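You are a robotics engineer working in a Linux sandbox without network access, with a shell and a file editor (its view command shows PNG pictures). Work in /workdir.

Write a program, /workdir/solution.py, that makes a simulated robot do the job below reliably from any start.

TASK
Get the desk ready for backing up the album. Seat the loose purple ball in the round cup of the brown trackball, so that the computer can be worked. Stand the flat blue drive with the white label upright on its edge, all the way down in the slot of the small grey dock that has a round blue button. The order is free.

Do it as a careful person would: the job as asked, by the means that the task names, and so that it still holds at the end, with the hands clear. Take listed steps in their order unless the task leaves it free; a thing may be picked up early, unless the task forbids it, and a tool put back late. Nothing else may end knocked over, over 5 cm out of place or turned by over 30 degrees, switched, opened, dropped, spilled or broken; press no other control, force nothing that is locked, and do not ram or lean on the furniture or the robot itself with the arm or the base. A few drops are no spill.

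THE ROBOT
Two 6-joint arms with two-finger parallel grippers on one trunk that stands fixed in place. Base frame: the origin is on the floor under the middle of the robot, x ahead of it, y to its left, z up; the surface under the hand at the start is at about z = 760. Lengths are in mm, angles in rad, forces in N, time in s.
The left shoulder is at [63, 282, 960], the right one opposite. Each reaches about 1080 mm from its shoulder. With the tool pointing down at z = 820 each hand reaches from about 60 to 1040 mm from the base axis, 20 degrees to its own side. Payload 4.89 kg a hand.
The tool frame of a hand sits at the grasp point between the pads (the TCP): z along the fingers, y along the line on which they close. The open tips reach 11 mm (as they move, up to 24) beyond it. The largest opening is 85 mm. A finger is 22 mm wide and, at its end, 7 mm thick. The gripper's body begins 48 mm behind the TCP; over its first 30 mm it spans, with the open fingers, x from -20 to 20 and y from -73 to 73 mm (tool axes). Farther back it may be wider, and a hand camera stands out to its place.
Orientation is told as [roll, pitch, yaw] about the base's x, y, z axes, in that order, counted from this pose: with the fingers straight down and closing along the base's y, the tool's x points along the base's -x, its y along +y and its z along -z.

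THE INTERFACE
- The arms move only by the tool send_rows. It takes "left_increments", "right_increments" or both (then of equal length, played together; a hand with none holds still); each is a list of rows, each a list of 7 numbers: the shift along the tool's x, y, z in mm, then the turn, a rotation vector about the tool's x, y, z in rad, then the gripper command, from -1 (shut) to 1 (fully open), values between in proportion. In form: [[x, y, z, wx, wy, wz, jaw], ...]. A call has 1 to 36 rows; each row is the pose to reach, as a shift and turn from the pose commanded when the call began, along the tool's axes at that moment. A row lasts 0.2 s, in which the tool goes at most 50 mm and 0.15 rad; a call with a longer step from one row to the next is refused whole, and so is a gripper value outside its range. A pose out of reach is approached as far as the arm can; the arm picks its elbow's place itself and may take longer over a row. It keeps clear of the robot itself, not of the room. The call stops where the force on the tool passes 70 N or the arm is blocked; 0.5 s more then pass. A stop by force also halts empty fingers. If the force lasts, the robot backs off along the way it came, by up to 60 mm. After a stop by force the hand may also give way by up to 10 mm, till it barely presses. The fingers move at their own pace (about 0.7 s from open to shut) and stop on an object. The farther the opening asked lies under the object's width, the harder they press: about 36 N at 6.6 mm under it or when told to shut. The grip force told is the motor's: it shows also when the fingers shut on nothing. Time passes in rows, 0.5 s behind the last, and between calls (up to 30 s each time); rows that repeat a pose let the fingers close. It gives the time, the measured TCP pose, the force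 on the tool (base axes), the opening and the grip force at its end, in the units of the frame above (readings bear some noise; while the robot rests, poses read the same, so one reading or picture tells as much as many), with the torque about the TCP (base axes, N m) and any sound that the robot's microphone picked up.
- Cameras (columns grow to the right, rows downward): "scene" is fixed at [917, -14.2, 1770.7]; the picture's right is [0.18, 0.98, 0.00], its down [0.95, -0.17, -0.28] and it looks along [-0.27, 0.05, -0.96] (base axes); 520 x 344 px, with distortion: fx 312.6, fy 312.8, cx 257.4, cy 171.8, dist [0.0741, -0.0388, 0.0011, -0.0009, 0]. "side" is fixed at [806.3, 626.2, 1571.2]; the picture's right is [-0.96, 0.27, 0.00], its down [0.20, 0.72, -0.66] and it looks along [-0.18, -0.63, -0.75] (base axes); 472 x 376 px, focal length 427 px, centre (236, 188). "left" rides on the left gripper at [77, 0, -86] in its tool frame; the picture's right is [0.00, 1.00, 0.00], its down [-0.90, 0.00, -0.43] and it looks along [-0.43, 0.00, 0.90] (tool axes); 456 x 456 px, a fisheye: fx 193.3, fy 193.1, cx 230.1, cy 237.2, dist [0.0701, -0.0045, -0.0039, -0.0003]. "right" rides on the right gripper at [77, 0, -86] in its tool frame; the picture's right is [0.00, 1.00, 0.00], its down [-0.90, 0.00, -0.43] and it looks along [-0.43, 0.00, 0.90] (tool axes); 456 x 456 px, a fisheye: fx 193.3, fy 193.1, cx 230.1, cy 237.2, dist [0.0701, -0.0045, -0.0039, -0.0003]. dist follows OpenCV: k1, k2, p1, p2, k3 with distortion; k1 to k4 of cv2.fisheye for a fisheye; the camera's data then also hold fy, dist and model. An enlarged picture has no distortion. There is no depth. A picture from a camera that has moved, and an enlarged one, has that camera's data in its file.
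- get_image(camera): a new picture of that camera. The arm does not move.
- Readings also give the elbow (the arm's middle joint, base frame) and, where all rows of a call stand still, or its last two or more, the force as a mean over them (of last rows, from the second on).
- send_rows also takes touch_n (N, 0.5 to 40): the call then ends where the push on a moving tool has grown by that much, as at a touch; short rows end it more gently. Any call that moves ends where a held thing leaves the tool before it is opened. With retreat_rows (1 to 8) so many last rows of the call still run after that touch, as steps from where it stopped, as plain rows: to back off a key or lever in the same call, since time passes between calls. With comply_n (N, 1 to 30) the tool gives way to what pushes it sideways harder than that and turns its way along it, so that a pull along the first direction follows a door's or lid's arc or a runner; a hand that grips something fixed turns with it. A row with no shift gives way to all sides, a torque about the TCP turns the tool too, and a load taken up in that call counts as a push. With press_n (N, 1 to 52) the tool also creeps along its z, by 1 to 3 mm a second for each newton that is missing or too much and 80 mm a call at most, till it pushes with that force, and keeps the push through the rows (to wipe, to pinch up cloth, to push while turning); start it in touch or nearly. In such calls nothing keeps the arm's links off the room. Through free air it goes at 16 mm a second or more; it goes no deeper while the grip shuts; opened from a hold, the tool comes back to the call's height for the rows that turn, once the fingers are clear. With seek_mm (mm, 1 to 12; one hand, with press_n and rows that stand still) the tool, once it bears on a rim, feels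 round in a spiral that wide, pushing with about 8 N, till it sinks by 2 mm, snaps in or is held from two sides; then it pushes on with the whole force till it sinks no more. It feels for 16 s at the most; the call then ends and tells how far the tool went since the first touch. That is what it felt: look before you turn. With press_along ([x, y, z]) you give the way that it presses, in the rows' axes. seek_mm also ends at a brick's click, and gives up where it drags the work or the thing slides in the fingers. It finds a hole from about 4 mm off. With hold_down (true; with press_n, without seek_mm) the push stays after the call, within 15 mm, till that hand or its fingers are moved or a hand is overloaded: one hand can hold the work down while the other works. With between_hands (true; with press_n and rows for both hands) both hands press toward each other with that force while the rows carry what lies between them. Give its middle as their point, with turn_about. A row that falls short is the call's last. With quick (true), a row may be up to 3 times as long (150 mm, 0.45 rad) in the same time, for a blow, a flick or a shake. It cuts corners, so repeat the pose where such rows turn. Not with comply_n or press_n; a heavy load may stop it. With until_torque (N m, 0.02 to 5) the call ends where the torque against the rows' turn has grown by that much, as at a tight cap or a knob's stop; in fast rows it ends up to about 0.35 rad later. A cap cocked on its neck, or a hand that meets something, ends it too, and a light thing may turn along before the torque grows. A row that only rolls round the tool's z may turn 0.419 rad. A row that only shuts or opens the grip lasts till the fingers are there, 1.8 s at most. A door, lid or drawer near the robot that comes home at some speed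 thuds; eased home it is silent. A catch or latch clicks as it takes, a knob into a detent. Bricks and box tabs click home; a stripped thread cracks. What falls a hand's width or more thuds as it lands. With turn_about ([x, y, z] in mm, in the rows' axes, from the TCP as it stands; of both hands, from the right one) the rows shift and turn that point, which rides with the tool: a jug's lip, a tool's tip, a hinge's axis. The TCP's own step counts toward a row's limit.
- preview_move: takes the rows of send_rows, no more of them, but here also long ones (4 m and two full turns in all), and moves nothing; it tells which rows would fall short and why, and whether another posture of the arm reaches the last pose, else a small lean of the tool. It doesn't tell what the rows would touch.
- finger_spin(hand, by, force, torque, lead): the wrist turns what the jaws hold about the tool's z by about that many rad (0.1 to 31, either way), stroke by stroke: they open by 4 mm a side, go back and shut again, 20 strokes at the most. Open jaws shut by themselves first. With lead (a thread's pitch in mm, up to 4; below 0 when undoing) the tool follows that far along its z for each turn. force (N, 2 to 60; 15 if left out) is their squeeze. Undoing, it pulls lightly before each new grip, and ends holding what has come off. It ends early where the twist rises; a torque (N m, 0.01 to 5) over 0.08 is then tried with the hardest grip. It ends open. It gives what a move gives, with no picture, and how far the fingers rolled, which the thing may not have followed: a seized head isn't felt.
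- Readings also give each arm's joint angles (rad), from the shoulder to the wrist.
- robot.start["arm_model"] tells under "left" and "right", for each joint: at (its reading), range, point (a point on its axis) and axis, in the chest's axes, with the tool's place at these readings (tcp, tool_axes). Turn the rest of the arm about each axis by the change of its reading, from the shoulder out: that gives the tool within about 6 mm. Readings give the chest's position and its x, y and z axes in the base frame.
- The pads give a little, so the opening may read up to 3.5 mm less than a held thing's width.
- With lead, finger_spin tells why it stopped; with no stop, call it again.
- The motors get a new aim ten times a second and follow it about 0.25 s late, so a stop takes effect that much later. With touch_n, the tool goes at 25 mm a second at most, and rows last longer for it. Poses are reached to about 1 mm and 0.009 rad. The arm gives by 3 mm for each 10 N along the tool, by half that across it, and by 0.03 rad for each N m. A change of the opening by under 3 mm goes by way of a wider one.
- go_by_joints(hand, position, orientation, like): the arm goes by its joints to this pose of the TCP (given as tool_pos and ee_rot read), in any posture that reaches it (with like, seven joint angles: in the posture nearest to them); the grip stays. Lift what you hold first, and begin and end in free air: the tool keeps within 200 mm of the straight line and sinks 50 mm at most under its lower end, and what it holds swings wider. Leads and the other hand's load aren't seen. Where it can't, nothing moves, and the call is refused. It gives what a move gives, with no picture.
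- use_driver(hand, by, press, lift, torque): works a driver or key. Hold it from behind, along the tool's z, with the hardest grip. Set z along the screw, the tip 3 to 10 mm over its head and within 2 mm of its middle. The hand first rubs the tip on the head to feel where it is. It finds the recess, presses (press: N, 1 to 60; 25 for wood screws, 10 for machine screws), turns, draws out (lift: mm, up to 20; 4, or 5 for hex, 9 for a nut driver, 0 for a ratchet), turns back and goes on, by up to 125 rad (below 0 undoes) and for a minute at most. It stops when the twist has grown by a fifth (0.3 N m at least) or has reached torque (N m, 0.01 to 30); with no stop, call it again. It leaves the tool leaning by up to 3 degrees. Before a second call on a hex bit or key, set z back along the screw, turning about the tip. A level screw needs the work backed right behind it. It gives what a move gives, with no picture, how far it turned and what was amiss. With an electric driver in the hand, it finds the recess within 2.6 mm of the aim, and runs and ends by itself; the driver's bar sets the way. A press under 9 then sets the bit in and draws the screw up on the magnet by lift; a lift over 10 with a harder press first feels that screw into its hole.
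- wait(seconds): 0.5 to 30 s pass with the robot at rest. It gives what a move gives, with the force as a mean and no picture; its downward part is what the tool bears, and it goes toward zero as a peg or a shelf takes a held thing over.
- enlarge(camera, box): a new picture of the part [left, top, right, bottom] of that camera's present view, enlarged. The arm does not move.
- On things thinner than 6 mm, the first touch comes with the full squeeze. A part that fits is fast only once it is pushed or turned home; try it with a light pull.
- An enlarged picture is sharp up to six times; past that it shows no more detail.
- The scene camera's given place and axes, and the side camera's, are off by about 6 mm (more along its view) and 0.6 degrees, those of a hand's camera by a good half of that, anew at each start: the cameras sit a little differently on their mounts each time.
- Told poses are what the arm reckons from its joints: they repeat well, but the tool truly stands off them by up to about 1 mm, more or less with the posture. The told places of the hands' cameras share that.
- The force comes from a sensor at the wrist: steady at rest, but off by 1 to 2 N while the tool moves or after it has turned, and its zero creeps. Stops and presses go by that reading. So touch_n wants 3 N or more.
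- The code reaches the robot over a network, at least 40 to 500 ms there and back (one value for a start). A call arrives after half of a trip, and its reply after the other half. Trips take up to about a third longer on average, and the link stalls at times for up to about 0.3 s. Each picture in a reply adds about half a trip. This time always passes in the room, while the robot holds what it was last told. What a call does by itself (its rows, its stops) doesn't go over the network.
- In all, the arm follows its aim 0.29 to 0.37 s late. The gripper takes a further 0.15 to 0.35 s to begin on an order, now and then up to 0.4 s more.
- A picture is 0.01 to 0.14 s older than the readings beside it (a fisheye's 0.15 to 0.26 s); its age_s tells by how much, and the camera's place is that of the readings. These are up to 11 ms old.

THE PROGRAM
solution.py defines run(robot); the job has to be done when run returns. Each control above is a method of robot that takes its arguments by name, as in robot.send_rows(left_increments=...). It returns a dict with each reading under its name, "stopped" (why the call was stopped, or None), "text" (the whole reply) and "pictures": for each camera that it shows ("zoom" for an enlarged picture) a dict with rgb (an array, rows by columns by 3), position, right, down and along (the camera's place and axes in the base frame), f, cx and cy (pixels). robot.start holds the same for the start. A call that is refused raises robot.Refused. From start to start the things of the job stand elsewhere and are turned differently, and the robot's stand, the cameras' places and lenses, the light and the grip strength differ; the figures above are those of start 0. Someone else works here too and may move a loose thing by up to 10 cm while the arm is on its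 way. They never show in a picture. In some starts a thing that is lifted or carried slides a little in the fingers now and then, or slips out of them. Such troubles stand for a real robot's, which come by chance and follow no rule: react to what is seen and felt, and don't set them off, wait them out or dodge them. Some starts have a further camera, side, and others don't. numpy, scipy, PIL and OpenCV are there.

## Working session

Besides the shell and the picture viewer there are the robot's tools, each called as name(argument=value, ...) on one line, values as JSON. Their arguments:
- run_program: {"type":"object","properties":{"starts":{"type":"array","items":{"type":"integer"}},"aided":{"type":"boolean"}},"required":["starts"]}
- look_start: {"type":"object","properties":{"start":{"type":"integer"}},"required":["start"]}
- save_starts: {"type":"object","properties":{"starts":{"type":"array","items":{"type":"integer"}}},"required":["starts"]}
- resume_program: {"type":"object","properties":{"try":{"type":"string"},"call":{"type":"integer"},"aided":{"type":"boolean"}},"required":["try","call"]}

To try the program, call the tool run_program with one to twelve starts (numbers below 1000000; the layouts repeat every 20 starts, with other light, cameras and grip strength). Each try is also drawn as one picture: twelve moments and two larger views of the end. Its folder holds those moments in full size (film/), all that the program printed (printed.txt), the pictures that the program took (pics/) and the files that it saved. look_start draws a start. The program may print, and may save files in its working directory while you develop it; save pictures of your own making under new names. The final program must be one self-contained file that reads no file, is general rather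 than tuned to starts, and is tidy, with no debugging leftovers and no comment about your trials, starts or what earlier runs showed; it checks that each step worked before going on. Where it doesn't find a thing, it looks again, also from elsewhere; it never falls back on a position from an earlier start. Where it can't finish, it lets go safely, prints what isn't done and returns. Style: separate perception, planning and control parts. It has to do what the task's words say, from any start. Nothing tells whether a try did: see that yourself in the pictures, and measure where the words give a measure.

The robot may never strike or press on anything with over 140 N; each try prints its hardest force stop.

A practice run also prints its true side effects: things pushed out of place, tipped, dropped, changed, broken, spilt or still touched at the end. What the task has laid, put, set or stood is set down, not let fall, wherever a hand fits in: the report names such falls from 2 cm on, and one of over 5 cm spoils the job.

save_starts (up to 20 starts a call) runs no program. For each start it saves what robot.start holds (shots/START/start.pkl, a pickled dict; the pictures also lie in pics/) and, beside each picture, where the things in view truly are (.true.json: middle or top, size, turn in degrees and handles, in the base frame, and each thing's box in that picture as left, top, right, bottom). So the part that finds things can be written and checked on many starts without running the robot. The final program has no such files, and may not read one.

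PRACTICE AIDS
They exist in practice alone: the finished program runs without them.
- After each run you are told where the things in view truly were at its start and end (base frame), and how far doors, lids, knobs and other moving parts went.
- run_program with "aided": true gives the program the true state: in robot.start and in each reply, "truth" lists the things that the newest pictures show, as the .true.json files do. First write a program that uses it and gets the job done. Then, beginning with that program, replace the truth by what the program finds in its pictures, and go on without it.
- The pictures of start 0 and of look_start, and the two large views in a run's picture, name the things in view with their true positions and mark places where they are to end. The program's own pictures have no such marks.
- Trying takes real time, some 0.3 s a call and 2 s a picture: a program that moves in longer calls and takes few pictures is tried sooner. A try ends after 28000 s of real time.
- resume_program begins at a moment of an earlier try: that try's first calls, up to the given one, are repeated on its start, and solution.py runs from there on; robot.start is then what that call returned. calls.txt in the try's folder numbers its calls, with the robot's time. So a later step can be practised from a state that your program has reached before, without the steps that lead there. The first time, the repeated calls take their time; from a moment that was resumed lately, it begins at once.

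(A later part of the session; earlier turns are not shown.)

```bash
cd /workdir && ls -la . src dev && cat src/a_head.py && cat src/b_see.py
```

```text
.:
total 40
drwxr-xr-x  8 agent agent 4096 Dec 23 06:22 .
drwxr-xr-x 22 root  root  4096 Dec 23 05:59 ..
drwxr-xr-x  2 agent agent 4096 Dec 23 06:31 dev
drwxr-xr-x  2 agent agent 4096 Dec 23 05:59 pics
drwxr-xr-x 14 agent agent 4096 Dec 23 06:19 runs
drwxr-xr-x 22 agent agent 4096 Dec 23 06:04 shots
-rw-r--r--  1 agent agent 5314 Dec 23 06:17 solution.py
drwxr-xr-x  2 agent agent 4096 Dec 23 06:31 src
drwxr-xr-x  3 agent agent 4096 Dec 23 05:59 start0

dev:
total 14084
drwxr-xr-x 2 agent agent    4096 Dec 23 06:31 .
drwxr-xr-x 8 agent agent    4096 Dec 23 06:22 ..
-rw-r--r-- 1 agent agent    1368 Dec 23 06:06 e1.py
-rw-r--r-- 1 agent agent    2483 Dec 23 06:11 e2.py
-rw-r--r-- 1 agent agent    1670 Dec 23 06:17 e3.py
-rw-r--r-- 1 agent agent    1617 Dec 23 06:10 kin.py
-rw-r--r-- 1 agent agent    2300 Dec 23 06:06 lib0.py
-rw-r--r-- 1 agent agent    3644 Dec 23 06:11 lib1.py
-rw-r--r-- 1 agent agent     915 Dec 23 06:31 load.py
-rw-r--r-- 1 agent agent 3362175 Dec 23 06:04 m0.png
-rw-r--r-- 1 agent agent 3500210 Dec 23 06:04 m1.png
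-rw-r--r-- 1 agent agent 3606502 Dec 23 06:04 m2.png
-rw-r--r-- 1 agent agent 1082455 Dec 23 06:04 m3.png
-rw-r--r-- 1 agent agent     586 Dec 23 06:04 mont.py
-rw-r--r-- 1 agent agent     805 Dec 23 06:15 pv.py
-rw-r--r-- 1 agent agent     706 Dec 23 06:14 q1.py
-rw-r--r-- 1 agent agent     637 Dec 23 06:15 q2.py
-rw-r--r-- 1 agent agent     586 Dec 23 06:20 q3.py
-rw-r--r-- 1 agent agent    1046 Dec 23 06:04 summ.py
-rw-r--r-- 1 agent agent   32225 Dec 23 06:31 t.png
-rw-r--r-- 1 agent agent 2010005 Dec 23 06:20 t2.png
-rw-r--r-- 1 agent agent  730619 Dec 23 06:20 t3.png
-rw-r--r-- 1 agent agent    1184 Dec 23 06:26 t_ball.py
-rw-r--r-- 1 agent agent    1074 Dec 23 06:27 t_bare.py
-rw-r--r-- 1 agent agent    1112 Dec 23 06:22 t_coarse.py
-rw-r--r-- 1 agent agent     805 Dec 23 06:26 t_fine.py
-rw-r--r-- 1 agent agent    1735 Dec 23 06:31 t_plan.py
-rw-r--r-- 1 agent agent     582 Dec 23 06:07 tile.py

src:
total 44
drwxr-xr-x 2 agent agent  4096 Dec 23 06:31 .
drwxr-xr-x 8 agent agent  4096 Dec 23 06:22 ..
-rw-r--r-- 1 agent agent  2732 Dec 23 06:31 a_head.py
-rw-r--r-- 1 agent agent 15116 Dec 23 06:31 b_see.py
-rw-r--r-- 1 agent agent 14313 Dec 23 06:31 c_plan.py
"""Seat the ball in the trackball's cup and stand the drive in the dock's slot.

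Parts: geometry, perception (pictures to poses), planning (poses to paths), control (paths
to robot calls) and the job, which strings them together. Lengths in mm, angles in rad.
"""
from collections import namedtuple
from itertools import product

import cv2
import numpy as np
from scipy.optimize import least_squares
from scipy.spatial.transform import Rotation

# Sizes of the things. The drive's frame: x to its plug, z out of its label, origin in its
# middle. The dock's: x to the side that the label must face, origin in the slot's mouth.
DESK_Z = 760.0
BALL_RADIUS = 27.5
CUP_RIM, CUP_FLOOR = 31.0, 8.0
DRIVE_LENGTH, DRIVE_WIDTH, DRIVE_THICKNESS = 100.0, 70.0, 9.5
DOCK_HEIGHT, SLOT_DEPTH = 46.0, 33.0
CLUTTER_HEIGHT = 62.0

# The gripper: its widest opening, half a finger's width, and where along z the pads hold.
WIDEST, HALF_FINGER, PAD_MIDDLE = 85.0, 11.0, 12.0

# ======================================================================================
# Geometry
# ======================================================================================

X, Y, UP = np.eye(3)
TOOL_DOWN = np.diag([-1.0, 1.0, -1.0])


def unit(v):
    return v / np.linalg.norm(v, axis=-1, keepdims=True)


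def turned(rotation_vector):
    return Rotation.from_rotvec(rotation_vector).as_matrix()


def bearing(v):
    return float(np.arctan2(v[1], v[0]))


def level_distance(a, b):
    return float(np.hypot(a[0] - b[0], a[1] - b[1]))


class Pose:
    """A place p and axes R (columns); a @ b chains two poses."""

    def __init__(self, p=(0, 0, 0), R=np.eye(3)):
        self.p, self.R = np.array(p, float), np.array(R, float)

    @staticmethod
    def level(x, y, z, yaw=0.0):
        return Pose((x, y, z), turned(UP * yaw))

    def __matmul__(self, other):
        return Pose(self.R @ other.p + self.p, self.R @ other.R)

    def __call__(self, points):
        return np.asarray(points, float) @ self.R.T + self.p

    def inverse(self):
        return Pose(-self.R.T @ self.p, self.R.T)

    def shifted(self, shift):
        return Pose(self.p + shift, self.R)

    def nudged(self, step):
        """Shifted by step[:3] and turned by step[3:], both in the pose's own axes."""
        return self @ Pose(step[:3], turned(step[3:]))

    def step_to(self, other):
        local = self.inverse() @ other
        return np.r_[local.p, Rotation.from_matrix(local.R).as_rotvec()]

    def gap_to(self, other):
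        """Distance and angle to another pose."""
        step = self.step_to(other)
        return float(np.linalg.norm(step[:3])), float(np.linalg.norm(step[3:]))

    @property
    def yaw(self):
        return bearing(self.R[:, 0])


# ======================================================================================
# Perception
# ======================================================================================

def camera_pose(picture):
    axes = np.stack([picture["right"], picture["down"], picture["along"]], 1)
    return Pose(picture["position"], Rotation.from_matrix(axes).as_matrix())


def to_pixels(picture, local):
    """Pixels of points given in the camera's own frame; NaN for those out of its field."""
    x, y, z = np.moveaxis(local, -1, 0)
    k = picture.get("dist")
    if picture.get("model") == "fisheye":
        r = np.hypot(x, y) + 1e-9
        t = np.arctan2(r, z)
        scale = t * np.polyval([k[3], k[2], k[1], k[0], 1], t * t) / r
        a, b, seen = x * scale, y * scale, t < 1.08
    else:
        a, b = x / np.maximum(z, 1), y / np.maximum(z, 1)
        r2 = a * a + b * b
        seen = (z > 1) & (r2 < (9.0 if k is None else 1.7))
        if k is not None:
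            scale = np.polyval([k[4], k[1], k[0], 1], r2)
            a, b = (a * scale + 2 * k[2] * a * b + k[3] * (r2 + 2 * a * a),
                    b * scale + 2 * k[3] * a * b + k[2] * (r2 + 2 * b * b))
    pixels = np.stack([picture["cx"] + picture["f"] * a,
                       picture["cy"] + picture.get("fy", picture["f"]) * b], -1)
    return np.where(seen[..., None], pixels, np.nan)


class View:
    """One picture with its camera's pose, corrected by the known error of the mount."""

    def __init__(self, picture, mount_error=np.zeros(6)):
        self.picture = picture
        self.told = camera_pose(picture)
        self.camera = self.told.nudged(mount_error)
        self.rgb = cv2.GaussianBlur(np.asarray(picture["rgb"], np.float32), (0, 0), 0.7)

    def project(self, points, camera=None):
        return to_pixels(self.picture, (camera or self.camera).inverse()(points))

    def sample(self, pixels):
        """Colours at a 2-D array of pixels, and which of them lie in the picture."""
        pixels = np.nan_to_num(pixels, nan=-9.0).astype(np.float32)
        height, width = self.rgb.shape[:2]
        inside = ((pixels >= 0) & (pixels <= [width - 1, height - 1])).all(-1)
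        return cv2.remap(self.rgb, pixels, None, cv2.INTER_LINEAR,
                         borderMode=cv2.BORDER_REPLICATE), inside

    def rectify(self, plane, half, cell):
        """The picture laid on a plane's xy: rows go along its x, columns along its y."""
        x, y = plane_grid(half, cell)
        return self.sample(self.project(plane(np.stack([x, y, 0 * x], -1))))


def plane_grid(half, cell):
    n = int(half / cell)
    return np.mgrid[-n:n + 1, -n:n + 1] * float(cell)


def cue(rgb, name):
    """A measure of brightness or hue that depends little on how strong the light is."""
    r, g, b = np.moveaxis(np.log(rgb + 10), -1, 0)
    return {"light": lambda: (r + g + b) / 3, "blue": lambda: b - r,
            "brown": lambda: r - b, "purple": lambda: (r + b) / 2 - g - 0.3 * np.abs(b - r)}[name]()


class Box(namedtuple("Box", "x0 x1 y0 y1")):
    def covers(self, x, y):
        return (x > self.x0) & (x < self.x1) & (y > self.y0) & (y < self.y1)

    def border(self):
        """Points along the border, and the outward direction at each."""
        xs = np.linspace(self.x0 + 2, self.x1 - 2, int((self.x1 - self.x0) / 2.5))
        ys = np.linspace(self.y0 + 2, self.y1 - 2, int((self.y1 - self.y0) / 2.5))
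        rows = [(x, y, 0, 0, s, 0) for y, s in ((self.y0, -1), (self.y1, 1)) for x in xs]
        rows += [(x, y, 0, s, 0, 0) for x, s in ((self.x0, -1), (self.x1, 1)) for y in ys]
        return np.hsplit(np.array(rows, float), 2)


class Disc(namedtuple("Disc", "x y radius")):
    def covers(self, x, y):
        return np.hypot(x - self.x, y - self.y) < self.radius

    def border(self):
        angles = np.linspace(0, 2 * np.pi, int(self.radius * 3), endpoint=False)
        outward = np.stack([np.cos(angles), np.sin(angles), 0 * angles], 1)
        return outward * self.radius + [self.x, self.y, 0], outward


# A Pattern tells how a cue varies over an area, as a sum of (shape, amount); a picture that
# varies by less than `faint` there counts less. An Edge is a shape's border, with the cue that
# falls (sign -1) or rises (+1) outward across it; with no cue, any change of colour will do.
# A Model has both, in a plane that lies `face` above the thing's origin.
Pattern = namedtuple("Pattern", "cue area paint faint")
Edge = namedtuple("Edge", "shape cue sign")
Model = namedtuple("Model", "name radius rest face period patterns edges is_sphere")

LABEL, CASE = Box(-43.1, 27.1, -30.2, 30.2), Box(-50, 50, -35, 35)
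SLOT, DOCK_TOP, BUTTON = Box(-7, 7, -37, 37), Box(-29, 61, -55, 55), Disc(42.5, -28, 7)
BALL_DISC, CUP_HOLE, CUP_RING = Disc(0, 0, BALL_RADIUS), Disc(0, 0, 30), Disc(0, 0, 37)

DRIVE = Model("drive", 70, DRIVE_THICKNESS / 2, DRIVE_THICKNESS / 2, 2 * np.pi,
              [Pattern("light", CASE, [(LABEL, 1), (Box(8, 19, -18, 18), -0.3)], 0.08),
               Pattern("blue", Box(-56, 56, -41, 41), [(CASE, 1), (LABEL, -1)], 0.05)],
              [Edge(LABEL, "light", -1)], False)
DOCKED_DRIVE = DRIVE._replace(patterns=[
    Pattern("light", Box(-50, 12, -35, 35), [(LABEL, 1)], 0.08),
    Pattern("blue", Box(-50, 12, -35, 35), [(LABEL, -1)], 0.05)])
DOCK = Model("dock", 82, DOCK_HEIGHT, 0, 2 * np.pi,
             [Pattern("light", Box(-25, 57, -50, 50),
                      [(SLOT, -1), (Box(11.5, 15, -27, 27), 0.5), (Box(23.5, 27, -19, 19), 0.4),
                       (BUTTON, 0.2)], 0.04),
              Pattern("blue", Box(10, 57, -50, 50), [(BUTTON, 1)], 0.02)],
             [Edge(SLOT, "light", 1), Edge(DOCK_TOP, None, 0)], False)
CUP = Model("cup", 56, CUP_RIM, 0, 0,
            [Pattern("light", Disc(0, 0, 52), [(CUP_HOLE, -0.6), (CUP_RING, -0.4)], 0.1),
             Pattern("brown", Disc(0, 0, 52), [(CUP_RING, -1)], 0.05)],
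            [Edge(CUP_RING, None, 0)], False)
BALL = Model("ball", 42, BALL_RADIUS, 0, 0,
             [Pattern("purple", Disc(0, 0, 40), [(BALL_DISC, 1)], 0.12)],
             [Edge(BALL_DISC, "purple", -1)], True)


def pattern_scores(image, pattern, radius, cell, yaw):
    """Normalised correlation of a rectified cue with the pattern, turned by yaw."""
    x, y = plane_grid(radius, cell)
    area, paint = 0.0, 0.0
    for dx, dy in product(np.array([-1, 0, 1]) * cell / 3, repeat=2):
        u = np.cos(yaw) * (x + dx) + np.sin(yaw) * (y + dy)
        v = np.cos(yaw) * (y + dy) - np.sin(yaw) * (x + dx)
        area = area + pattern.area.covers(u, v)
        paint = paint + sum(amount * shape.covers(u, v) for shape, amount in pattern.paint)
    weight = area / area.sum()
    paint = paint - (weight * paint).sum()
    paint = paint / np.sqrt((weight * paint ** 2).sum())
    match, mean, square = (cv2.filter2D(a, -1, b.astype(np.float32)) for a, b in
                           ((image, weight * paint), (image, weight), (image ** 2, weight)))
    return match / np.sqrt(np.maximum(square - mean ** 2, 0) + pattern.faint ** 2)


def detect(view, model, around, half, cell, turn_by=np.pi, count=1):
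    """The best (score, pose) of a model that lies in the plane of `around`, near that pose."""
    rgb, inside = view.rectify(around.nudged([0, 0, model.face, 0, 0, 0]), half + model.radius, cell)
    cues = [cue(rgb, pattern.cue) for pattern in model.patterns]
    turn_by = min(turn_by, model.period / 2)
    yaws = np.linspace(-turn_by, turn_by, 2 * int(np.ceil(turn_by / (0.06 * cell))) + 1)
    scores = np.array([np.mean([pattern_scores(image, pattern, model.radius, cell, yaw)
                                for image, pattern in zip(cues, model.patterns)], 0) for yaw in yaws])
    x, y = plane_grid(half + model.radius, cell)
    core = np.ones((int(model.radius / cell),) * 2, np.uint8)
    allowed = (cv2.erode(inside.astype(np.uint8), core) > 0) & (np.maximum(abs(x), abs(y)) <= half)
    best = np.where(allowed, scores.max(0), -1)
    found = []
    for _ in range(count):
        at = np.unravel_index(best.argmax(), best.shape)
        yaw = yaws[scores[:, at[0], at[1]].argmax()]
        found.append((float(best[at]), around @ Pose.level(x[at], y[at], 0, yaw)))
        best[np.hypot(x - x[at], y - y[at]) < model.radius] = -1
    return found


def outline(model, edge, pose, camera):
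    """An edge's points and outward directions in the base frame, as a camera sees it."""
    points, outward = edge.shape.border()
    if model.is_sphere:
        sight = camera.p - pose.p
        sine = edge.shape.radius / np.linalg.norm(sight)
        across = unit(np.cross(sight, camera.R[:, 0]))
        axes = np.stack([np.cross(across, unit(sight)), across, unit(sight)], 1)
        pose, points = Pose(pose.p + sight * sine ** 2, axes), points * np.sqrt(1 - sine ** 2)
    return pose(points + UP * model.face), outward @ pose.R.T


def trace_edge(view, camera, edge, points, outward, reach):
    """Looks across an edge at each point: the pixel found, the way across (per mm), a weight."""
    along = np.cross(outward, np.cross(outward[0], outward[len(outward) // 2 + len(outward) // 4]))
    offsets = np.arange(-reach - 0.3, reach + 0.31, 0.1)
    rgb, inside = 0.0, True
    for side in np.linspace(-1, 1, 5):
        strip = (points + side * unit(along))[:, None] + offsets[:, None] * outward[:, None]
        colours, seen = view.sample(view.project(strip, camera))
        rgb, inside = rgb + colours / 5, inside & seen.all(1)
    brightness = rgb.mean(-1)
    values = (rgb if edge.cue is None else brightness[..., None] if edge.cue == "light"
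              else cue(rgb, edge.cue)[..., None])
    slope = values[:, 6:] - values[:, :-6]
    slope = np.linalg.norm(slope, axis=-1) if edge.cue is None else edge.sign * slope[..., 0]
    if edge.cue in (None, "light"):
        slope = slope / (brightness.mean(1, keepdims=True) + 10)
    offsets = offsets[3:-3]
    peak = (slope * (1 - 0.3 * (offsets / reach) ** 2)).argmax(1)
    strength = slope[np.arange(len(peak)), peak]
    near = np.abs(offsets - offsets[peak][:, None]) < 0.55
    mass = np.maximum(slope - 0.7 * strength[:, None], 0) * near + 1e-9
    found = points + outward * ((mass * offsets).sum(1) / mass.sum(1))[:, None]
    pixels = view.project(found, camera)
    tangent = unit(view.project(found + unit(along), camera) - pixels)
    across = tangent[:, ::-1] * [1, -1]
    across /= picture_scale(view, points)
    weight = np.clip(strength / 0.08, 0, 1) * inside * (peak > 0) * (peak < len(offsets) - 1)
    return np.nan_to_num(pixels), np.nan_to_num(across), weight


def picture_scale(view, points):
    """Pixels to the mm at these points."""
    return view.picture["f"] / np.linalg.norm(points.mean(0) - view.camera.p)


Fit = namedtuple("Fit", "pose mount_error support")


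def fit_edges(views, model, pose, play, mount_error=None, seen_at=None):
    """Refines a pose till the model's edges lie on those in the views.

    `play` is the uncertainty of each of the pose's six freedoms. Given a mount_error, that is
    fitted too, with a small error of the arm for each view; `seen_at` then holds the pose that
    each view gave alone. The support is the share of edge points that agree, in the worst view.
    """
    spread = np.array(play, float)
    if mount_error is not None:
        spread = np.r_[spread, 3.0, 3.0, 5.0, [0.005] * 3, ([0.3] * 3 + [0.001] * 3) * len(views)]
    free = spread > 0

    def unpack(x):
        full = np.zeros(len(spread))
        full[free] = x * spread[free]
        if mount_error is None:
            return pose.nudged(full), None, [view.camera for view in views]
        mount = mount_error + full[6:12]
        return pose.nudged(full[:6]), mount, [view.told.nudged(mount + wobble) for view, wobble
                                              in zip(views, full[12:].reshape(-1, 6))]

    def each_edge(x, poses=None):
        placed, _, cameras = unpack(x)
        return [(view, camera, edge, *outline(model, edge, where, camera))
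                for view, camera, where in zip(views, cameras, poses or [placed] * len(views))
                for edge in model.edges]

    def misses(x, traces):
        return np.concatenate([np.nan_to_num(((view.project(points, camera) - pixels) * across).sum(1))
                               for (view, camera, _, points, _), (pixels, across, _)
                               in zip(each_edge(x), traces)])

    x = np.zeros(free.sum())
    for reach, poses in ((3.0, seen_at), (2.0, None), (1.2, None), (1.2, None)):
        traces = [trace_edge(*edge, reach) for edge in each_edge(x, poses)]
        trust = np.concatenate([trace[2] for trace in traces])
        for width in (reach, reach / 2, reach / 4):
            weight = trust / (1 + (misses(x, traces) / width) ** 2) / 0.4
            x = least_squares(lambda v: np.r_[weight * misses(v, traces), v], x,
                              method="lm", max_nfev=3 * len(x)).x
    agree = (np.abs(misses(x, traces)) < 0.6) & (trust > 0.3)
    return Fit(*unpack(x)[:2], float(agree.reshape(len(views), -1).mean(1).min()))


def find_clutter(view, middle, half, cell):
    """Marks the cells of the desk that show long, sharp edges, or aren't in the picture."""
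    rgb, inside = view.rectify(middle, half, cell)
    layers = [cue(rgb, "light"), 2.5 * cue(rgb, "blue"), 1.7 * cue(rgb, "purple")]
    x, y = plane_grid(30, cell)
    strongest = 0.0
    for yaw in np.arange(24) * np.pi / 24:
        along, across = np.cos(yaw) * x + np.sin(yaw) * y, np.cos(yaw) * y - np.sin(yaw) * x
        kernel = across * np.exp(-across ** 2 / 18 - (along / 25) ** 4)
        kernel = (2 * kernel / np.abs(kernel).sum()).astype(np.float32)
        strongest = np.maximum(strongest, sum(cv2.filter2D(a, -1, kernel) ** 2 for a in layers))
    return (strongest > 0.3 ** 2) | ~inside


def locate(view, model, around, half, turn_by=np.pi, play=(5, 5, 1, 0, 0, 0.1)):
    """The exact pose of a thing near `around` in a close view, or None if it isn't there."""
    score, pose = detect(view, model, around, half, 1.5 if half < 70 else 2.5, turn_by)[0]
    if score < 0.4:
        return None
    fit = fit_edges([view], model, pose, play[:5] + (play[5] if model.period else 0,))
    note("locate", model.name, score, fit.support, fit.pose)
    return fit.pose if fit.support > 0.55 else None


def locate_held_drive(view, tool, grip):
    """The drive's pose in the tool's frame; it may have slid, or swung round the pads."""
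    pads = Pose((0, 0, PAD_MIDDLE))
    swung = [tool @ pads.nudged([0, 0, 0, 0, swing, 0]) @ pads.inverse() @ grip
             for swing in np.radians(np.arange(-60, 61, 10))]
    found = [detect(view, DRIVE, pose.nudged([0, 0, depth, 0, 0, 0]), 24, 1.5, 0)[0]
             for pose in swung for depth in (-7, 0, 7)]
    for score, pose in sorted(found, key=lambda item: -item[0])[:4]:
        fit = fit_edges([view], DRIVE, pose, (5, 1, 5, 0.01, 0.15, 0.01))
        note("held", score, fit.support, grip.step_to(tool.inverse() @ fit.pose))
        if score > 0.4 and fit.support > 0.7:
            return tool.inverse() @ fit.pose
    return None
```

```bash
cd /workdir && cat src/c_plan.py && cat dev/load.py dev/lib1.py dev/t_plan.py
```

```text
# ======================================================================================
# Planning
# ======================================================================================

Posture = namedtuple("Posture", "angles wrist slack links")

# Balls (x, y, z, radius) in the tool's frame that hold the fingers, and the rest of the hand.
FINGER_BALLS = np.array([(0, side * y, z, r) for side in (-1, 1)
                         for y, z, r in ((46, 2, 11), (50, -25, 14), (55, -55, 19))], float)
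HAND_BALLS = np.array([(0, 0, -70, 30), (0, 0, -105, 42), (0, 0, -150, 44), (0, 0, -200, 45),
                       (77, 0, -90, 24), (-50, 0, -84, 30)], float)
DRIVE_BALLS = np.array([(x, y, 0, 9) for x in (-44, 0, 44) for y in (-29, 0, 29)], float)
NO_LOAD = np.zeros((0, 4))

# How far each arm may swing out from straight ahead: a wall runs along the robot's right.
OUTWARD_SWING = {"left": 0.7, "right": 0.06}
ROOMY = 12.0


def tip_length(opening):
    """How far the fingertips reach beyond the TCP: they swing forward as they shut."""
    return np.sqrt(57 ** 2 - (opening / 2 - 5.1) ** 2) - 32.0


def moved_balls(pose, balls):
    return np.c_[pose(balls[:, :3]), balls[:, 3]]


class Arm:
    """Closed-form kinematics of one arm, in the elbow-up posture that it starts in."""

    def __init__(self, start, side):
        model = start["arm_model"][side]
        chest = Pose(start["chest position"], np.transpose(start["chest axes"]))
        point, axis = chest(model["point"]), np.array(model["axis"]) @ chest.R.T
        wrist = point[5] + axis[5] * ((point[6] - point[5]) @ axis[5])
        self.side, self.base = side, point[0]
        self.length = sum(np.linalg.norm(np.cross(point[b] - point[a], axis[1]))
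                          for a, b in ((1, 3), (3, 4)))
        self.wrist_link = np.linalg.norm(wrist - point[5])
        self.hand_link = np.linalg.norm(chest(model["tcp"]) - wrist)
        self.offset = (wrist - self.base) @ axis[1]
        self.forearm_offset = (point[4] - point[5]) @ axis[1]
        self.spin_limit = np.abs(model["range"][6]).min()

    def heading(self, point):
        """The way that the arm must point to have its wrist over this point."""
        away = max(level_distance(point, self.base), abs(self.offset))
        return bearing(point - self.base) - np.arcsin(self.offset / away)

    @staticmethod
    def axes(angles):
        """The tool's axes for the arm's heading and the wrist's pitch, roll and spin."""
        return turned(UP * angles[0]) @ Rotation.from_euler("YXZ", angles[1:]).as_matrix() @ TOOL_DOWN

    def posture(self, tool):
        wrist = tool.p - self.hand_link * tool.R[:, 2]
        heading = self.heading(wrist)
        plane = turned(UP * heading)
        m = plane.T @ tool.R @ TOOL_DOWN
        pitch, roll = np.arctan2(m[0, 2], m[2, 2]), -np.arcsin(np.clip(m[1, 2], -1, 1))
        knee = wrist - self.wrist_link * (plane @ [np.cos(pitch), 0, -np.sin(pitch)])
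        stretch = np.linalg.norm(np.cross(knee - self.base, plane[:, 1]))
        links = np.array([[*wrist, 60], [*knee, 56], [*(knee + self.forearm_offset * plane[:, 1]), 64]])
        angles = np.array([heading, pitch, roll, np.arctan2(m[1, 0], m[1, 1])])
        return Posture(angles, wrist, self.length - stretch, links)

    def can_hold(self, tool, spare=1.0):
        """Whether a pose is in reach, with the wrist above whatever may stand on the desk."""
        (heading, _, _, spin), _, slack, links = self.posture(tool)
        hand = moved_balls(tool, HAND_BALLS)
        return (slack > 4 + 10 * spare and abs(spin) < self.spin_limit - 0.02 - 0.06 * spare
                and -np.sign(self.offset) * heading < OUTWARD_SWING[self.side] - 0.02 * spare
                and (links[:, 2] - links[:, 3]).min() > DESK_Z + CLUTTER_HEIGHT + 6 + 4 * spare
                and (hand[:, 2] - hand[:, 3]).min() > DESK_Z + 2 + 2 * spare)

    def line(self, start, goal):
        """A path, as a function of 0..1, on which the wrist goes straight and never unwinds."""
        a, b = self.posture(start), self.posture(goal)
        if start.gap_to(goal)[1] < 0.3:
            step = start.step_to(goal)
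            return lambda t: start.nudged(step * t)

        def at(t):
            axes = self.axes(a.angles + (b.angles - a.angles) * t)
            place = a.wrist + (b.wrist - a.wrist) * t + self.hand_link * axes[:, 2]
            return Pose((*place[:2], start.p[2] + (goal.p[2] - start.p[2]) * t), axes)
        return at


def samples(path, count=12):
    return [path(t) for t in np.linspace(0, 1, count + 1)]


class DeskMap:
    """Where the desk is bare. All else counts as being CLUTTER_HEIGHT tall."""

    MIDDLE, HALF, CELL = Pose((780, 80, DESK_Z + 15)), 480, 3

    def __init__(self, view, loose):
        """`loose` lists the (pose, shape) of the things that are to be moved, as seen in it."""
        self.x, self.y = plane_grid(self.HALF, self.CELL) + self.MIDDLE.p[:2, None, None]
        self.shift = np.zeros(2)
        self.clutter = find_clutter(view, self.MIDDLE, self.HALF, self.CELL)
        for pose, shape in loose:
            self.clutter &= ~self.cells_under(pose, shape)
        speck, hole = (cv2.getStructuringElement(cv2.MORPH_ELLIPSE, (n, n)) for n in (3, 27))
        marks = cv2.morphologyEx(self.clutter.astype(np.uint8), cv2.MORPH_OPEN, speck)
        self.clutter = cv2.morphologyEx(marks, cv2.MORPH_CLOSE, hole) > 0
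        self.measure()

    def cells_under(self, pose, shape):
        local = pose.inverse()(np.stack([self.x + self.shift[0], self.y + self.shift[1], 0 * self.x], -1))
        return shape.covers(local[..., 0], local[..., 1])

    def measure(self):
        self.room = self.CELL * cv2.distanceTransform((~self.clutter).astype(np.uint8), cv2.DIST_L2, 5)

    def add(self, pose, shape):
        self.clutter |= self.cells_under(pose, shape)
        self.measure()

    def room_at(self, points):
        cells = (points[:, :2] - self.shift - [self.x[0, 0], self.y[0, 0]]) / self.CELL
        rows, columns = np.clip(np.round(cells).astype(int), 0, len(self.room) - 1).T
        return self.room[rows, columns]

    def clearance(self, tool, load=NO_LOAD):
        """The least distance of the hand and its load from the clutter, up to ROOMY."""
        balls = moved_balls(tool, np.r_[FINGER_BALLS, HAND_BALLS, load])
        room, above = self.room_at(balls), balls[:, 2] - DESK_Z - CLUTTER_HEIGHT
        distance = np.where(room > 0, np.hypot(room, np.maximum(above, 0)), above)
        return min(float((distance - balls[:, 3]).min()), ROOMY)


def plan_route(arm, desk, start, goal, load=NO_LOAD):
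    """The lowest way up, across and down that clears the clutter; None if none is in reach."""
    wanted = min(desk.clearance(start, load), desk.clearance(goal, load)) - 2
    best, best_room = None, -np.inf
    for height in (None, 50, 100, 130, 160, 200):
        stops = [start, goal]
        if height is not None:
            stops[1:1] = [end.shifted(UP * (DESK_Z + height - end.p[2])) for end in (start, goal)
                          if end.p[2] < DESK_Z + height - 2]
        legs = [arm.line(a, b) for a, b in zip(stops, stops[1:])]
        poses = [pose for leg in legs for pose in samples(leg)[1:]]
        lowest = min((moved_balls(pose, load)[:, 2].min(initial=np.inf) for pose in poses))
        if lowest < DESK_Z + 15 or not all(arm.can_hold(pose, 0) for pose in poses):
            continue
        room = min(desk.clearance(pose, load) for pose in poses)
        if room >= wanted:
            return legs
        if room > best_room:
            best, best_room = legs, room
    return best


def plan_view(arm, point, spin=0.0, at=(45, 0, 100)):
    """A pose that has the point at `at` in the tool's frame, leaning out only as reach needs."""
    for lean in np.arange(0.1, 1.0, 0.1):
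        axes = arm.axes([arm.heading(point), -lean, 0, spin])
        tool = Pose(point - axes @ at, axes)
        tool.p[2] = max(tool.p[2], DESK_Z + CLUTTER_HEIGHT + 45)
        if arm.can_hold(tool, 2):
            return tool
    return None


# The ball is held by the fingertips, since the cup's rim comes nearly up to its middle.
BALL_IN_HAND = np.array([0, 0, tip_length(2 * BALL_RADIUS) - 6.5])
BALL_HOVER, DRIVE_HOVER = 75.0, 65.0


def plan_ball_grasp(arm, desk, ball):
    """The tool's pose round the ball that leans least and has the most room, or None."""
    options = []
    for lean, spin in product((0, 0.2, 0.4, 0.6), (0, 0.5, -0.5, 1.0, -1.0, 1.57, -1.57)):
        axes = arm.axes([arm.heading(ball.p), -lean, 0, spin])
        tool = Pose(ball.p - axes @ BALL_IN_HAND, axes)
        if arm.can_hold(tool) and arm.can_hold(tool.shifted(UP * BALL_HOVER)):
            options.append((desk.clearance(tool) - 60 * lean - 3 * abs(spin), tool))
    return max(options, key=lambda option: option[0])[1] if options else None


class Pinch(namedtuple("Pinch", "side lean camera")):
    """A hold across the lying drive's width. The tool leans along the drive, pointing to its
    plug if lean > 0, and its camera is on the plug's side if camera is +1."""

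    def tool(self, drive):
        along = drive.R[:, 0]
        z = np.sin(self.lean) * along - np.cos(self.lean) * UP
        x = self.camera * (np.cos(self.lean) * along + np.sin(self.lean) * UP)
        place = drive.p - along * (30 if abs(self.lean) > 0.3 else 0) * np.sign(self.lean)
        place -= z * tip_length(DRIVE_WIDTH) - x * HALF_FINGER * self.camera * np.sign(self.lean)
        return Pose((*place[:2], DESK_Z + 1 + self.tip_drop(DRIVE_WIDTH)), np.c_[x, np.cross(z, x), z])

    def tip_drop(self, opening):
        """How far the fingers' lowest corner lies under the TCP."""
        return tip_length(opening) * np.cos(self.lean) + HALF_FINGER * abs(np.sin(self.lean))

    def room(self, arm, desk, drive, spare=1.0):
        tool = self.tool(drive)
        in_reach = arm.can_hold(tool, spare) and arm.can_hold(tool.shifted(UP * DRIVE_HOVER), spare)
        return desk.clearance(tool) if in_reach else -np.inf


def upright_in(dock, height):
    """The drive's pose, plug down and label to the dock's front, that far above its seat."""
    return dock @ Pose((0, 0, DRIVE_LENGTH / 2 - SLOT_DEPTH + height), np.c_[-UP, Y, X])


def can_dock(arm, dock, grip):
    """Whether a drive with this pose in the tool's frame can be put all the way in."""
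    tools = [upright_in(dock, height) @ grip.inverse() for height in (0, SLOT_DEPTH + 25)]
    hand = moved_balls(tools[0], np.r_[FINGER_BALLS, HAND_BALLS])
    return (all(arm.can_hold(tool, 0) for tool in tools)
            and (hand[:, 2] - hand[:, 3]).min() > DESK_Z + CLUTTER_HEIGHT - 4)


def plan_docking_pinch(arm, desk, drive, dock, spare=1.0, spurned=()):
    """(room, pinch) for the best hold from which a quarter turn stands the drive in the slot."""
    best = (-np.inf, None)
    for lean in np.radians((45, 41, 49)):
        pinch = Pinch(arm.side, lean, 1)
        room = pinch.room(arm, desk, drive, spare)
        if (room > best[0] + 2 and pinch not in spurned
                and can_dock(arm, dock, pinch.tool(drive).inverse() @ drive)):
            best = (room, pinch)
    return best


def swivel(pinch, drive, target, by, lift):
    """The path that carries the drive level from one place to another, turning it by `by`."""
    def at(t):
        place = drive.p + (target.p - drive.p) * t
        return pinch.tool(Pose.level(*place, drive.yaw + by * t)).shifted(UP * lift)
    return at


Transfer = namedtuple("Transfer", "room pinch target by lift")


def plan_spots(arm, desk, dock):
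    """Bare places and headings at which the drive can be taken for docking, the best first."""
    spots = []
    for x, y in product(range(600, 980, 30), range(-240, 270, 30)):
        bare = desk.room_at(np.array([[x, y]]))[0]
        if bare < 75:
            continue
        for turn in np.radians((-90, -70, -50, 50, 70, 90)):
            spot = Pose.level(x, y, DESK_Z + DRIVE.rest, arm.heading(np.array([x, y, 0])) + turn)
            room, _ = plan_docking_pinch(arm, desk, spot, dock, spare=3)
            if room > 0:
                spots.append((room + min(bare, 120) / 5 - level_distance(spot.p, dock.p) / 50, spot))
    return [spot for _, spot in sorted(spots, key=lambda item: -item[0])]


def plan_swivel(arm, desk, pinch, drive, target):
    """(turn, lift) of the lowest level carry to the target that stays in reach, or None."""
    load = moved_balls(pinch.tool(drive).inverse() @ drive, DRIVE_BALLS)
    wanted = min(desk.clearance(pinch.tool(drive), load), 5) - 2
    short = (target.yaw - drive.yaw + np.pi) % (2 * np.pi) - np.pi
    for lift, by in product((25, CLUTTER_HEIGHT + 20), (short, short - np.sign(short) * 2 * np.pi)):
        poses = samples(swivel(pinch, drive, target, by, lift), 16)
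        if (all(arm.can_hold(pose, 0.5) for pose in poses)
                and np.abs(np.diff([arm.posture(pose).angles[3] for pose in poses])).max() < 1
                and min(desk.clearance(pose, load) for pose in poses) >= wanted):
            return by, lift
    return None


def plan_transfer(arms, desk, drive, spots, spurned=()):
    """The best way to lay the drive on one of the spots, or at least nearer to them."""
    pinches = [Pinch(side, lean, camera) for side in arms for camera in (1, -1)
               for lean in np.radians((0, 15, -15, 25, -25, 35, -35, 44, -44))
               if lean * camera > -0.3]
    rooms = {pinch: pinch.room(arms[pinch.side], desk, drive) for pinch in pinches if pinch not in spurned}
    ranked = sorted((pinch for pinch in rooms if rooms[pinch] > -np.inf),
                    key=lambda pinch: 8 * abs(pinch.lean) + 4 * (pinch.lean * pinch.camera < 0) - rooms[pinch])
    ranked = [pinch for pinch in ranked if rooms[pinch] > min(rooms[ranked[0]] - 5, 3)]
    nearer = [Pose(spot.p, drive.R) for spot in spots if spot.p[0] < drive.p[0] - 60]
    for targets in (spots, sorted(nearer, key=lambda spot: spot.p[0] // 120)):
        for pinch, target in product(ranked, targets[:120]):
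            arm = arms[pinch.side]
            if pinch.room(arm, desk, target) > 5:
                way = plan_swivel(arm, desk, pinch, drive, target)
                if way:
                    return Transfer(rooms[pinch], pinch, target, *way)
    return None


import glob,pickle,json,time,sys
exec(''.join(open(f).read() for f in sorted(glob.glob('/workdir/src/[a-d]_*.py'))))
np.set_printoptions(precision=2,suppress=True,linewidth=200)
def true_poses(things):
    T={t['name']:t for t in things}; o={}
    if 'backup drive' in T: t=T['backup drive']; o['drive']=Pose.level(*t['centre'][:2],764.75,np.radians(t['yaw']-90))
    if 'drive dock bay' in T: o['dock']=Pose.level(*T['drive dock bay']['top'][:2],806,np.pi)
    if 'trackball cup' in T: o['cup']=Pose.level(*T['trackball cup']['top'][:2],791)
    if 'trackball ball' in T: o['ball']=Pose.level(*T['trackball ball']['centre'][:2],787.5)
    return o
def dyaw(a,b): return np.degrees((a.yaw-b.yaw+np.pi)%(2*np.pi)-np.pi)
def loadpic(f):
    p=json.load(open(f[:-4]+'.json'))
    for k in('position','right','down','along'): p[k]=np.array(p[k])
    p['rgb']=cv2.imread(f)[:,:,::-1].copy(); return p
def note(*a): pass
import numpy as np, cv2, pickle, time
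from scipy.spatial.transform import Rotation as Rot
np.set_printoptions(precision=3,suppress=True,linewidth=200)
UP=np.array([0.,0.,1.]); R0=np.diag([-1.,1.,-1.])
def rpy(r,p,y): return Rot.from_euler('xyz',[r,p,y]).as_matrix()@R0
def turn(axis,a): return Rot.from_rotvec(np.asarray(axis,float)*a).as_matrix()
class Arm:
    def __init__(s,robot,side):
        s.robot,s.side=robot,side; s.take(robot.start); s.jaw=1. if s.gap>80 else -1.
        s.sg=1 if side=='right' else -1; s.base=np.array([60,-420*s.sg,960.]); s.off=134*s.sg
    def take(s,r):
        s.last=r; g=lambda k:r[s.side+'_'+k]
        s.p=np.array(g('tool_pos')); s.R=rpy(*g('ee_rot')); s.gap=g('finger_gap'); s.f=np.array(g('wrist_force')); s.q=np.array(g('joint angles')); s.ff=g('finger_force'); s.tq=np.array(g('ft_torque'))
    def ang(s,p,R):
        W=p-242*R[:,2]; d=W-s.base; r2=d[0]**2+d[1]**2-s.off**2
        psi=np.arctan2(d[1],d[0])-np.arctan2(s.off,np.sqrt(r2)); M=turn(UP,-psi)@R@R0
        return np.array([psi,np.arctan2(M[0,2],M[2,2]),-np.arcsin(M[1,2]),np.arctan2(M[1,0],M[1,1])])
    def ori(s,a): return turn(UP,a[0])@Rot.from_euler('YXZ',a[1:]).as_matrix()@R0
    def play(s,poses,hold=0,**kw):
        while poses:
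            part,poses=poses[:36-hold],poses[36-hold:]
            rows=[[*map(float,s.R.T@(p-s.p)),*map(float,Rot.from_matrix(s.R.T@R).as_rotvec()),float(s.jaw)] for p,R in part]
            rows+=[rows[-1]]*hold
            r=s.robot.send_rows(**{s.side+'_increments':rows},**kw); s.take(r)
            if r['stopped']: print('STOP',r['stopped']); break
        return r
    def move(s,p=None,R=None,jaw=None,step=35,turn=0.1,hold=0,**kw):
        p=s.p if p is None else np.array(p,float); R=s.R if R is None else R
        if jaw is not None: s.jaw=jaw
        a,b=s.ang(s.p,s.R),s.ang(p,R)
        n=int(max(1,np.ceil(np.linalg.norm(p-s.p)/step),np.ceil(np.linalg.norm(b-a)/turn)))
        s.goal=p,R
        return s.play([(s.p+(p-s.p)*k/n,s.ori(a+(b-a)*k/n)) for k in range(1,n+1)],hold,**kw)
    def grip(s,jaw):
        s.jaw=jaw; r=s.robot.send_rows(**{s.side+'_increments':[[0,0,0,0,0,0,jaw]]}); s.take(r); return r
    def rep(s,tag=''):
        p,R=s.goal
        print(tag,s.side,'t',s.last['time'],'p',s.p,'err',np.round(s.p-p,1),np.round(Rot.from_matrix(s.R@R.T).as_rotvec(),4),'f',s.f,'tq',s.tq,'gap',s.gap,s.ff,'q7',s.q[6], [l for l in s.last['text'].split('\n') if not l.startswith(('left','right','chest','time'))])
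def truth(robot,name,r=None):
    for t in (r or robot.start)['truth']:
        if t['name']==name: return t
def save(name,o): pickle.dump(o,open(name+'.pkl','wb'))
def project(pic,P):
    d=np.atleast_2d(P)-pic['position']; x,y,z=d@pic['right'],d@pic['down'],d@pic['along']
    if pic.get('model')=='fisheye':
        r=np.hypot(x,y)+1e-9; t=np.arctan2(r,z); k=pic['dist']; td=t*(1+k[0]*t**2+k[1]*t**4+k[2]*t**6+k[3]*t**8)
        a,b=x/r*td,y/r*td
    else:
        a,b=x/z,y/z
        if 'dist' in pic:
            k=pic['dist']; r2=a*a+b*b; c=1+k[0]*r2+k[1]*r2**2+k[4]*r2**3
            a,b=a*c+2*k[2]*a*b+k[3]*(r2+2*a*a),b*c+k[2]*(r2+2*b*b)+2*k[3]*a*b
    return np.stack([pic['cx']+pic['f']*a,pic['cy']+pic.get('fy',pic['f'])*b],-1)
def zoom(robot,cam,P,half,pic=None):
    r=robot.get_image(camera=cam); pic=r['pictures'][cam]
    u,v=project(pic,P)[0]; h,w=pic['rgb'].shape[:2]; u=np.clip(u,half,w-half); v=np.clip(v,half,h-half)
    return robot.enlarge(camera=cam,box=[int(u-half),int(v-half),int(u+half),int(v+half)])
def toolR(u,a,sign=1):
    z=np.sin(a)*u-np.cos(a)*UP; x=sign*(np.cos(a)*u+np.sin(a)*UP)
    return np.stack([x,np.cross(z,x),z],1)
exec(open('/workdir/dev/load.py').read())
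rng=np.random.default_rng(0)
alld={s:true_poses([t for g in glob.glob(f'shots/{s}/pics/*.true.json') for t in json.load(open(g))['things']]) for s in range(20)}
ims=[]
for f in sorted(glob.glob('runs/004_*/data.pkl')):
    d=pickle.load(open(f,'rb')); T=true_poses(d['start']['truth']); v=View(d['scene'])
    seen={m.name:detect(v,m,T[m.name],50,3)[0][1] for m in(DRIVE,BALL,DOCK,CUP)}
    desk=DeskMap(v,[(seen['drive'],Box(-68,68,-53,53)),(seen['ball'],Disc(0,0,55))]); desk.shift=(T['dock'].p-seen['dock'].p)[:2]
    desk.add(T['dock'],DOCK_TOP); desk.add(T['cup'],Disc(0,0,55))
    arms={s:Arm(d['start'],s) for s in('left','right')}
    t0=time.time(); spots=plan_spots(arms['right'],desk,T['dock']); print(f,len(spots),f'{time.time()-t0:.1f}s',spots[0].p,np.degrees(spots[0].yaw))
    ims.append(np.dstack([desk.clutter*255]*3).astype(np.uint8))
    same=[s for s in range(20) if np.allclose(alld[s]['dock'].p,T['dock'].p)]
    for s in same:
        drive=alld[s]['drive']; line=f'   {s} {drive.p[:2]} {np.degrees(drive.yaw):.0f}:'; t0=time.time()
        for k in range(3):
            room,p=plan_docking_pinch(arms['right'],desk,drive,T['dock'])
            if room>=8: line+=f' direct {np.degrees(p.lean):.0f} room {room:.0f}'; break
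            t=plan_transfer(arms,desk,drive,spots)
            if t is None: line+=f' NONE (direct {room})'; break
            line+=f' [{t.pinch.side} {np.degrees(t.pinch.lean):.0f} c{t.pinch.camera} room {t.room:.0f} by {np.degrees(t.by):.0f} lift {t.lift} to {t.target.p[:2]} {np.degrees(t.target.yaw):.0f}]'; drive=t.target
        print(line,f'{time.time()-t0:.1f}s')
cv2.imwrite('dev/t.png',np.vstack([np.hstack(ims[i:i+5]) for i in(0,5)]))
```

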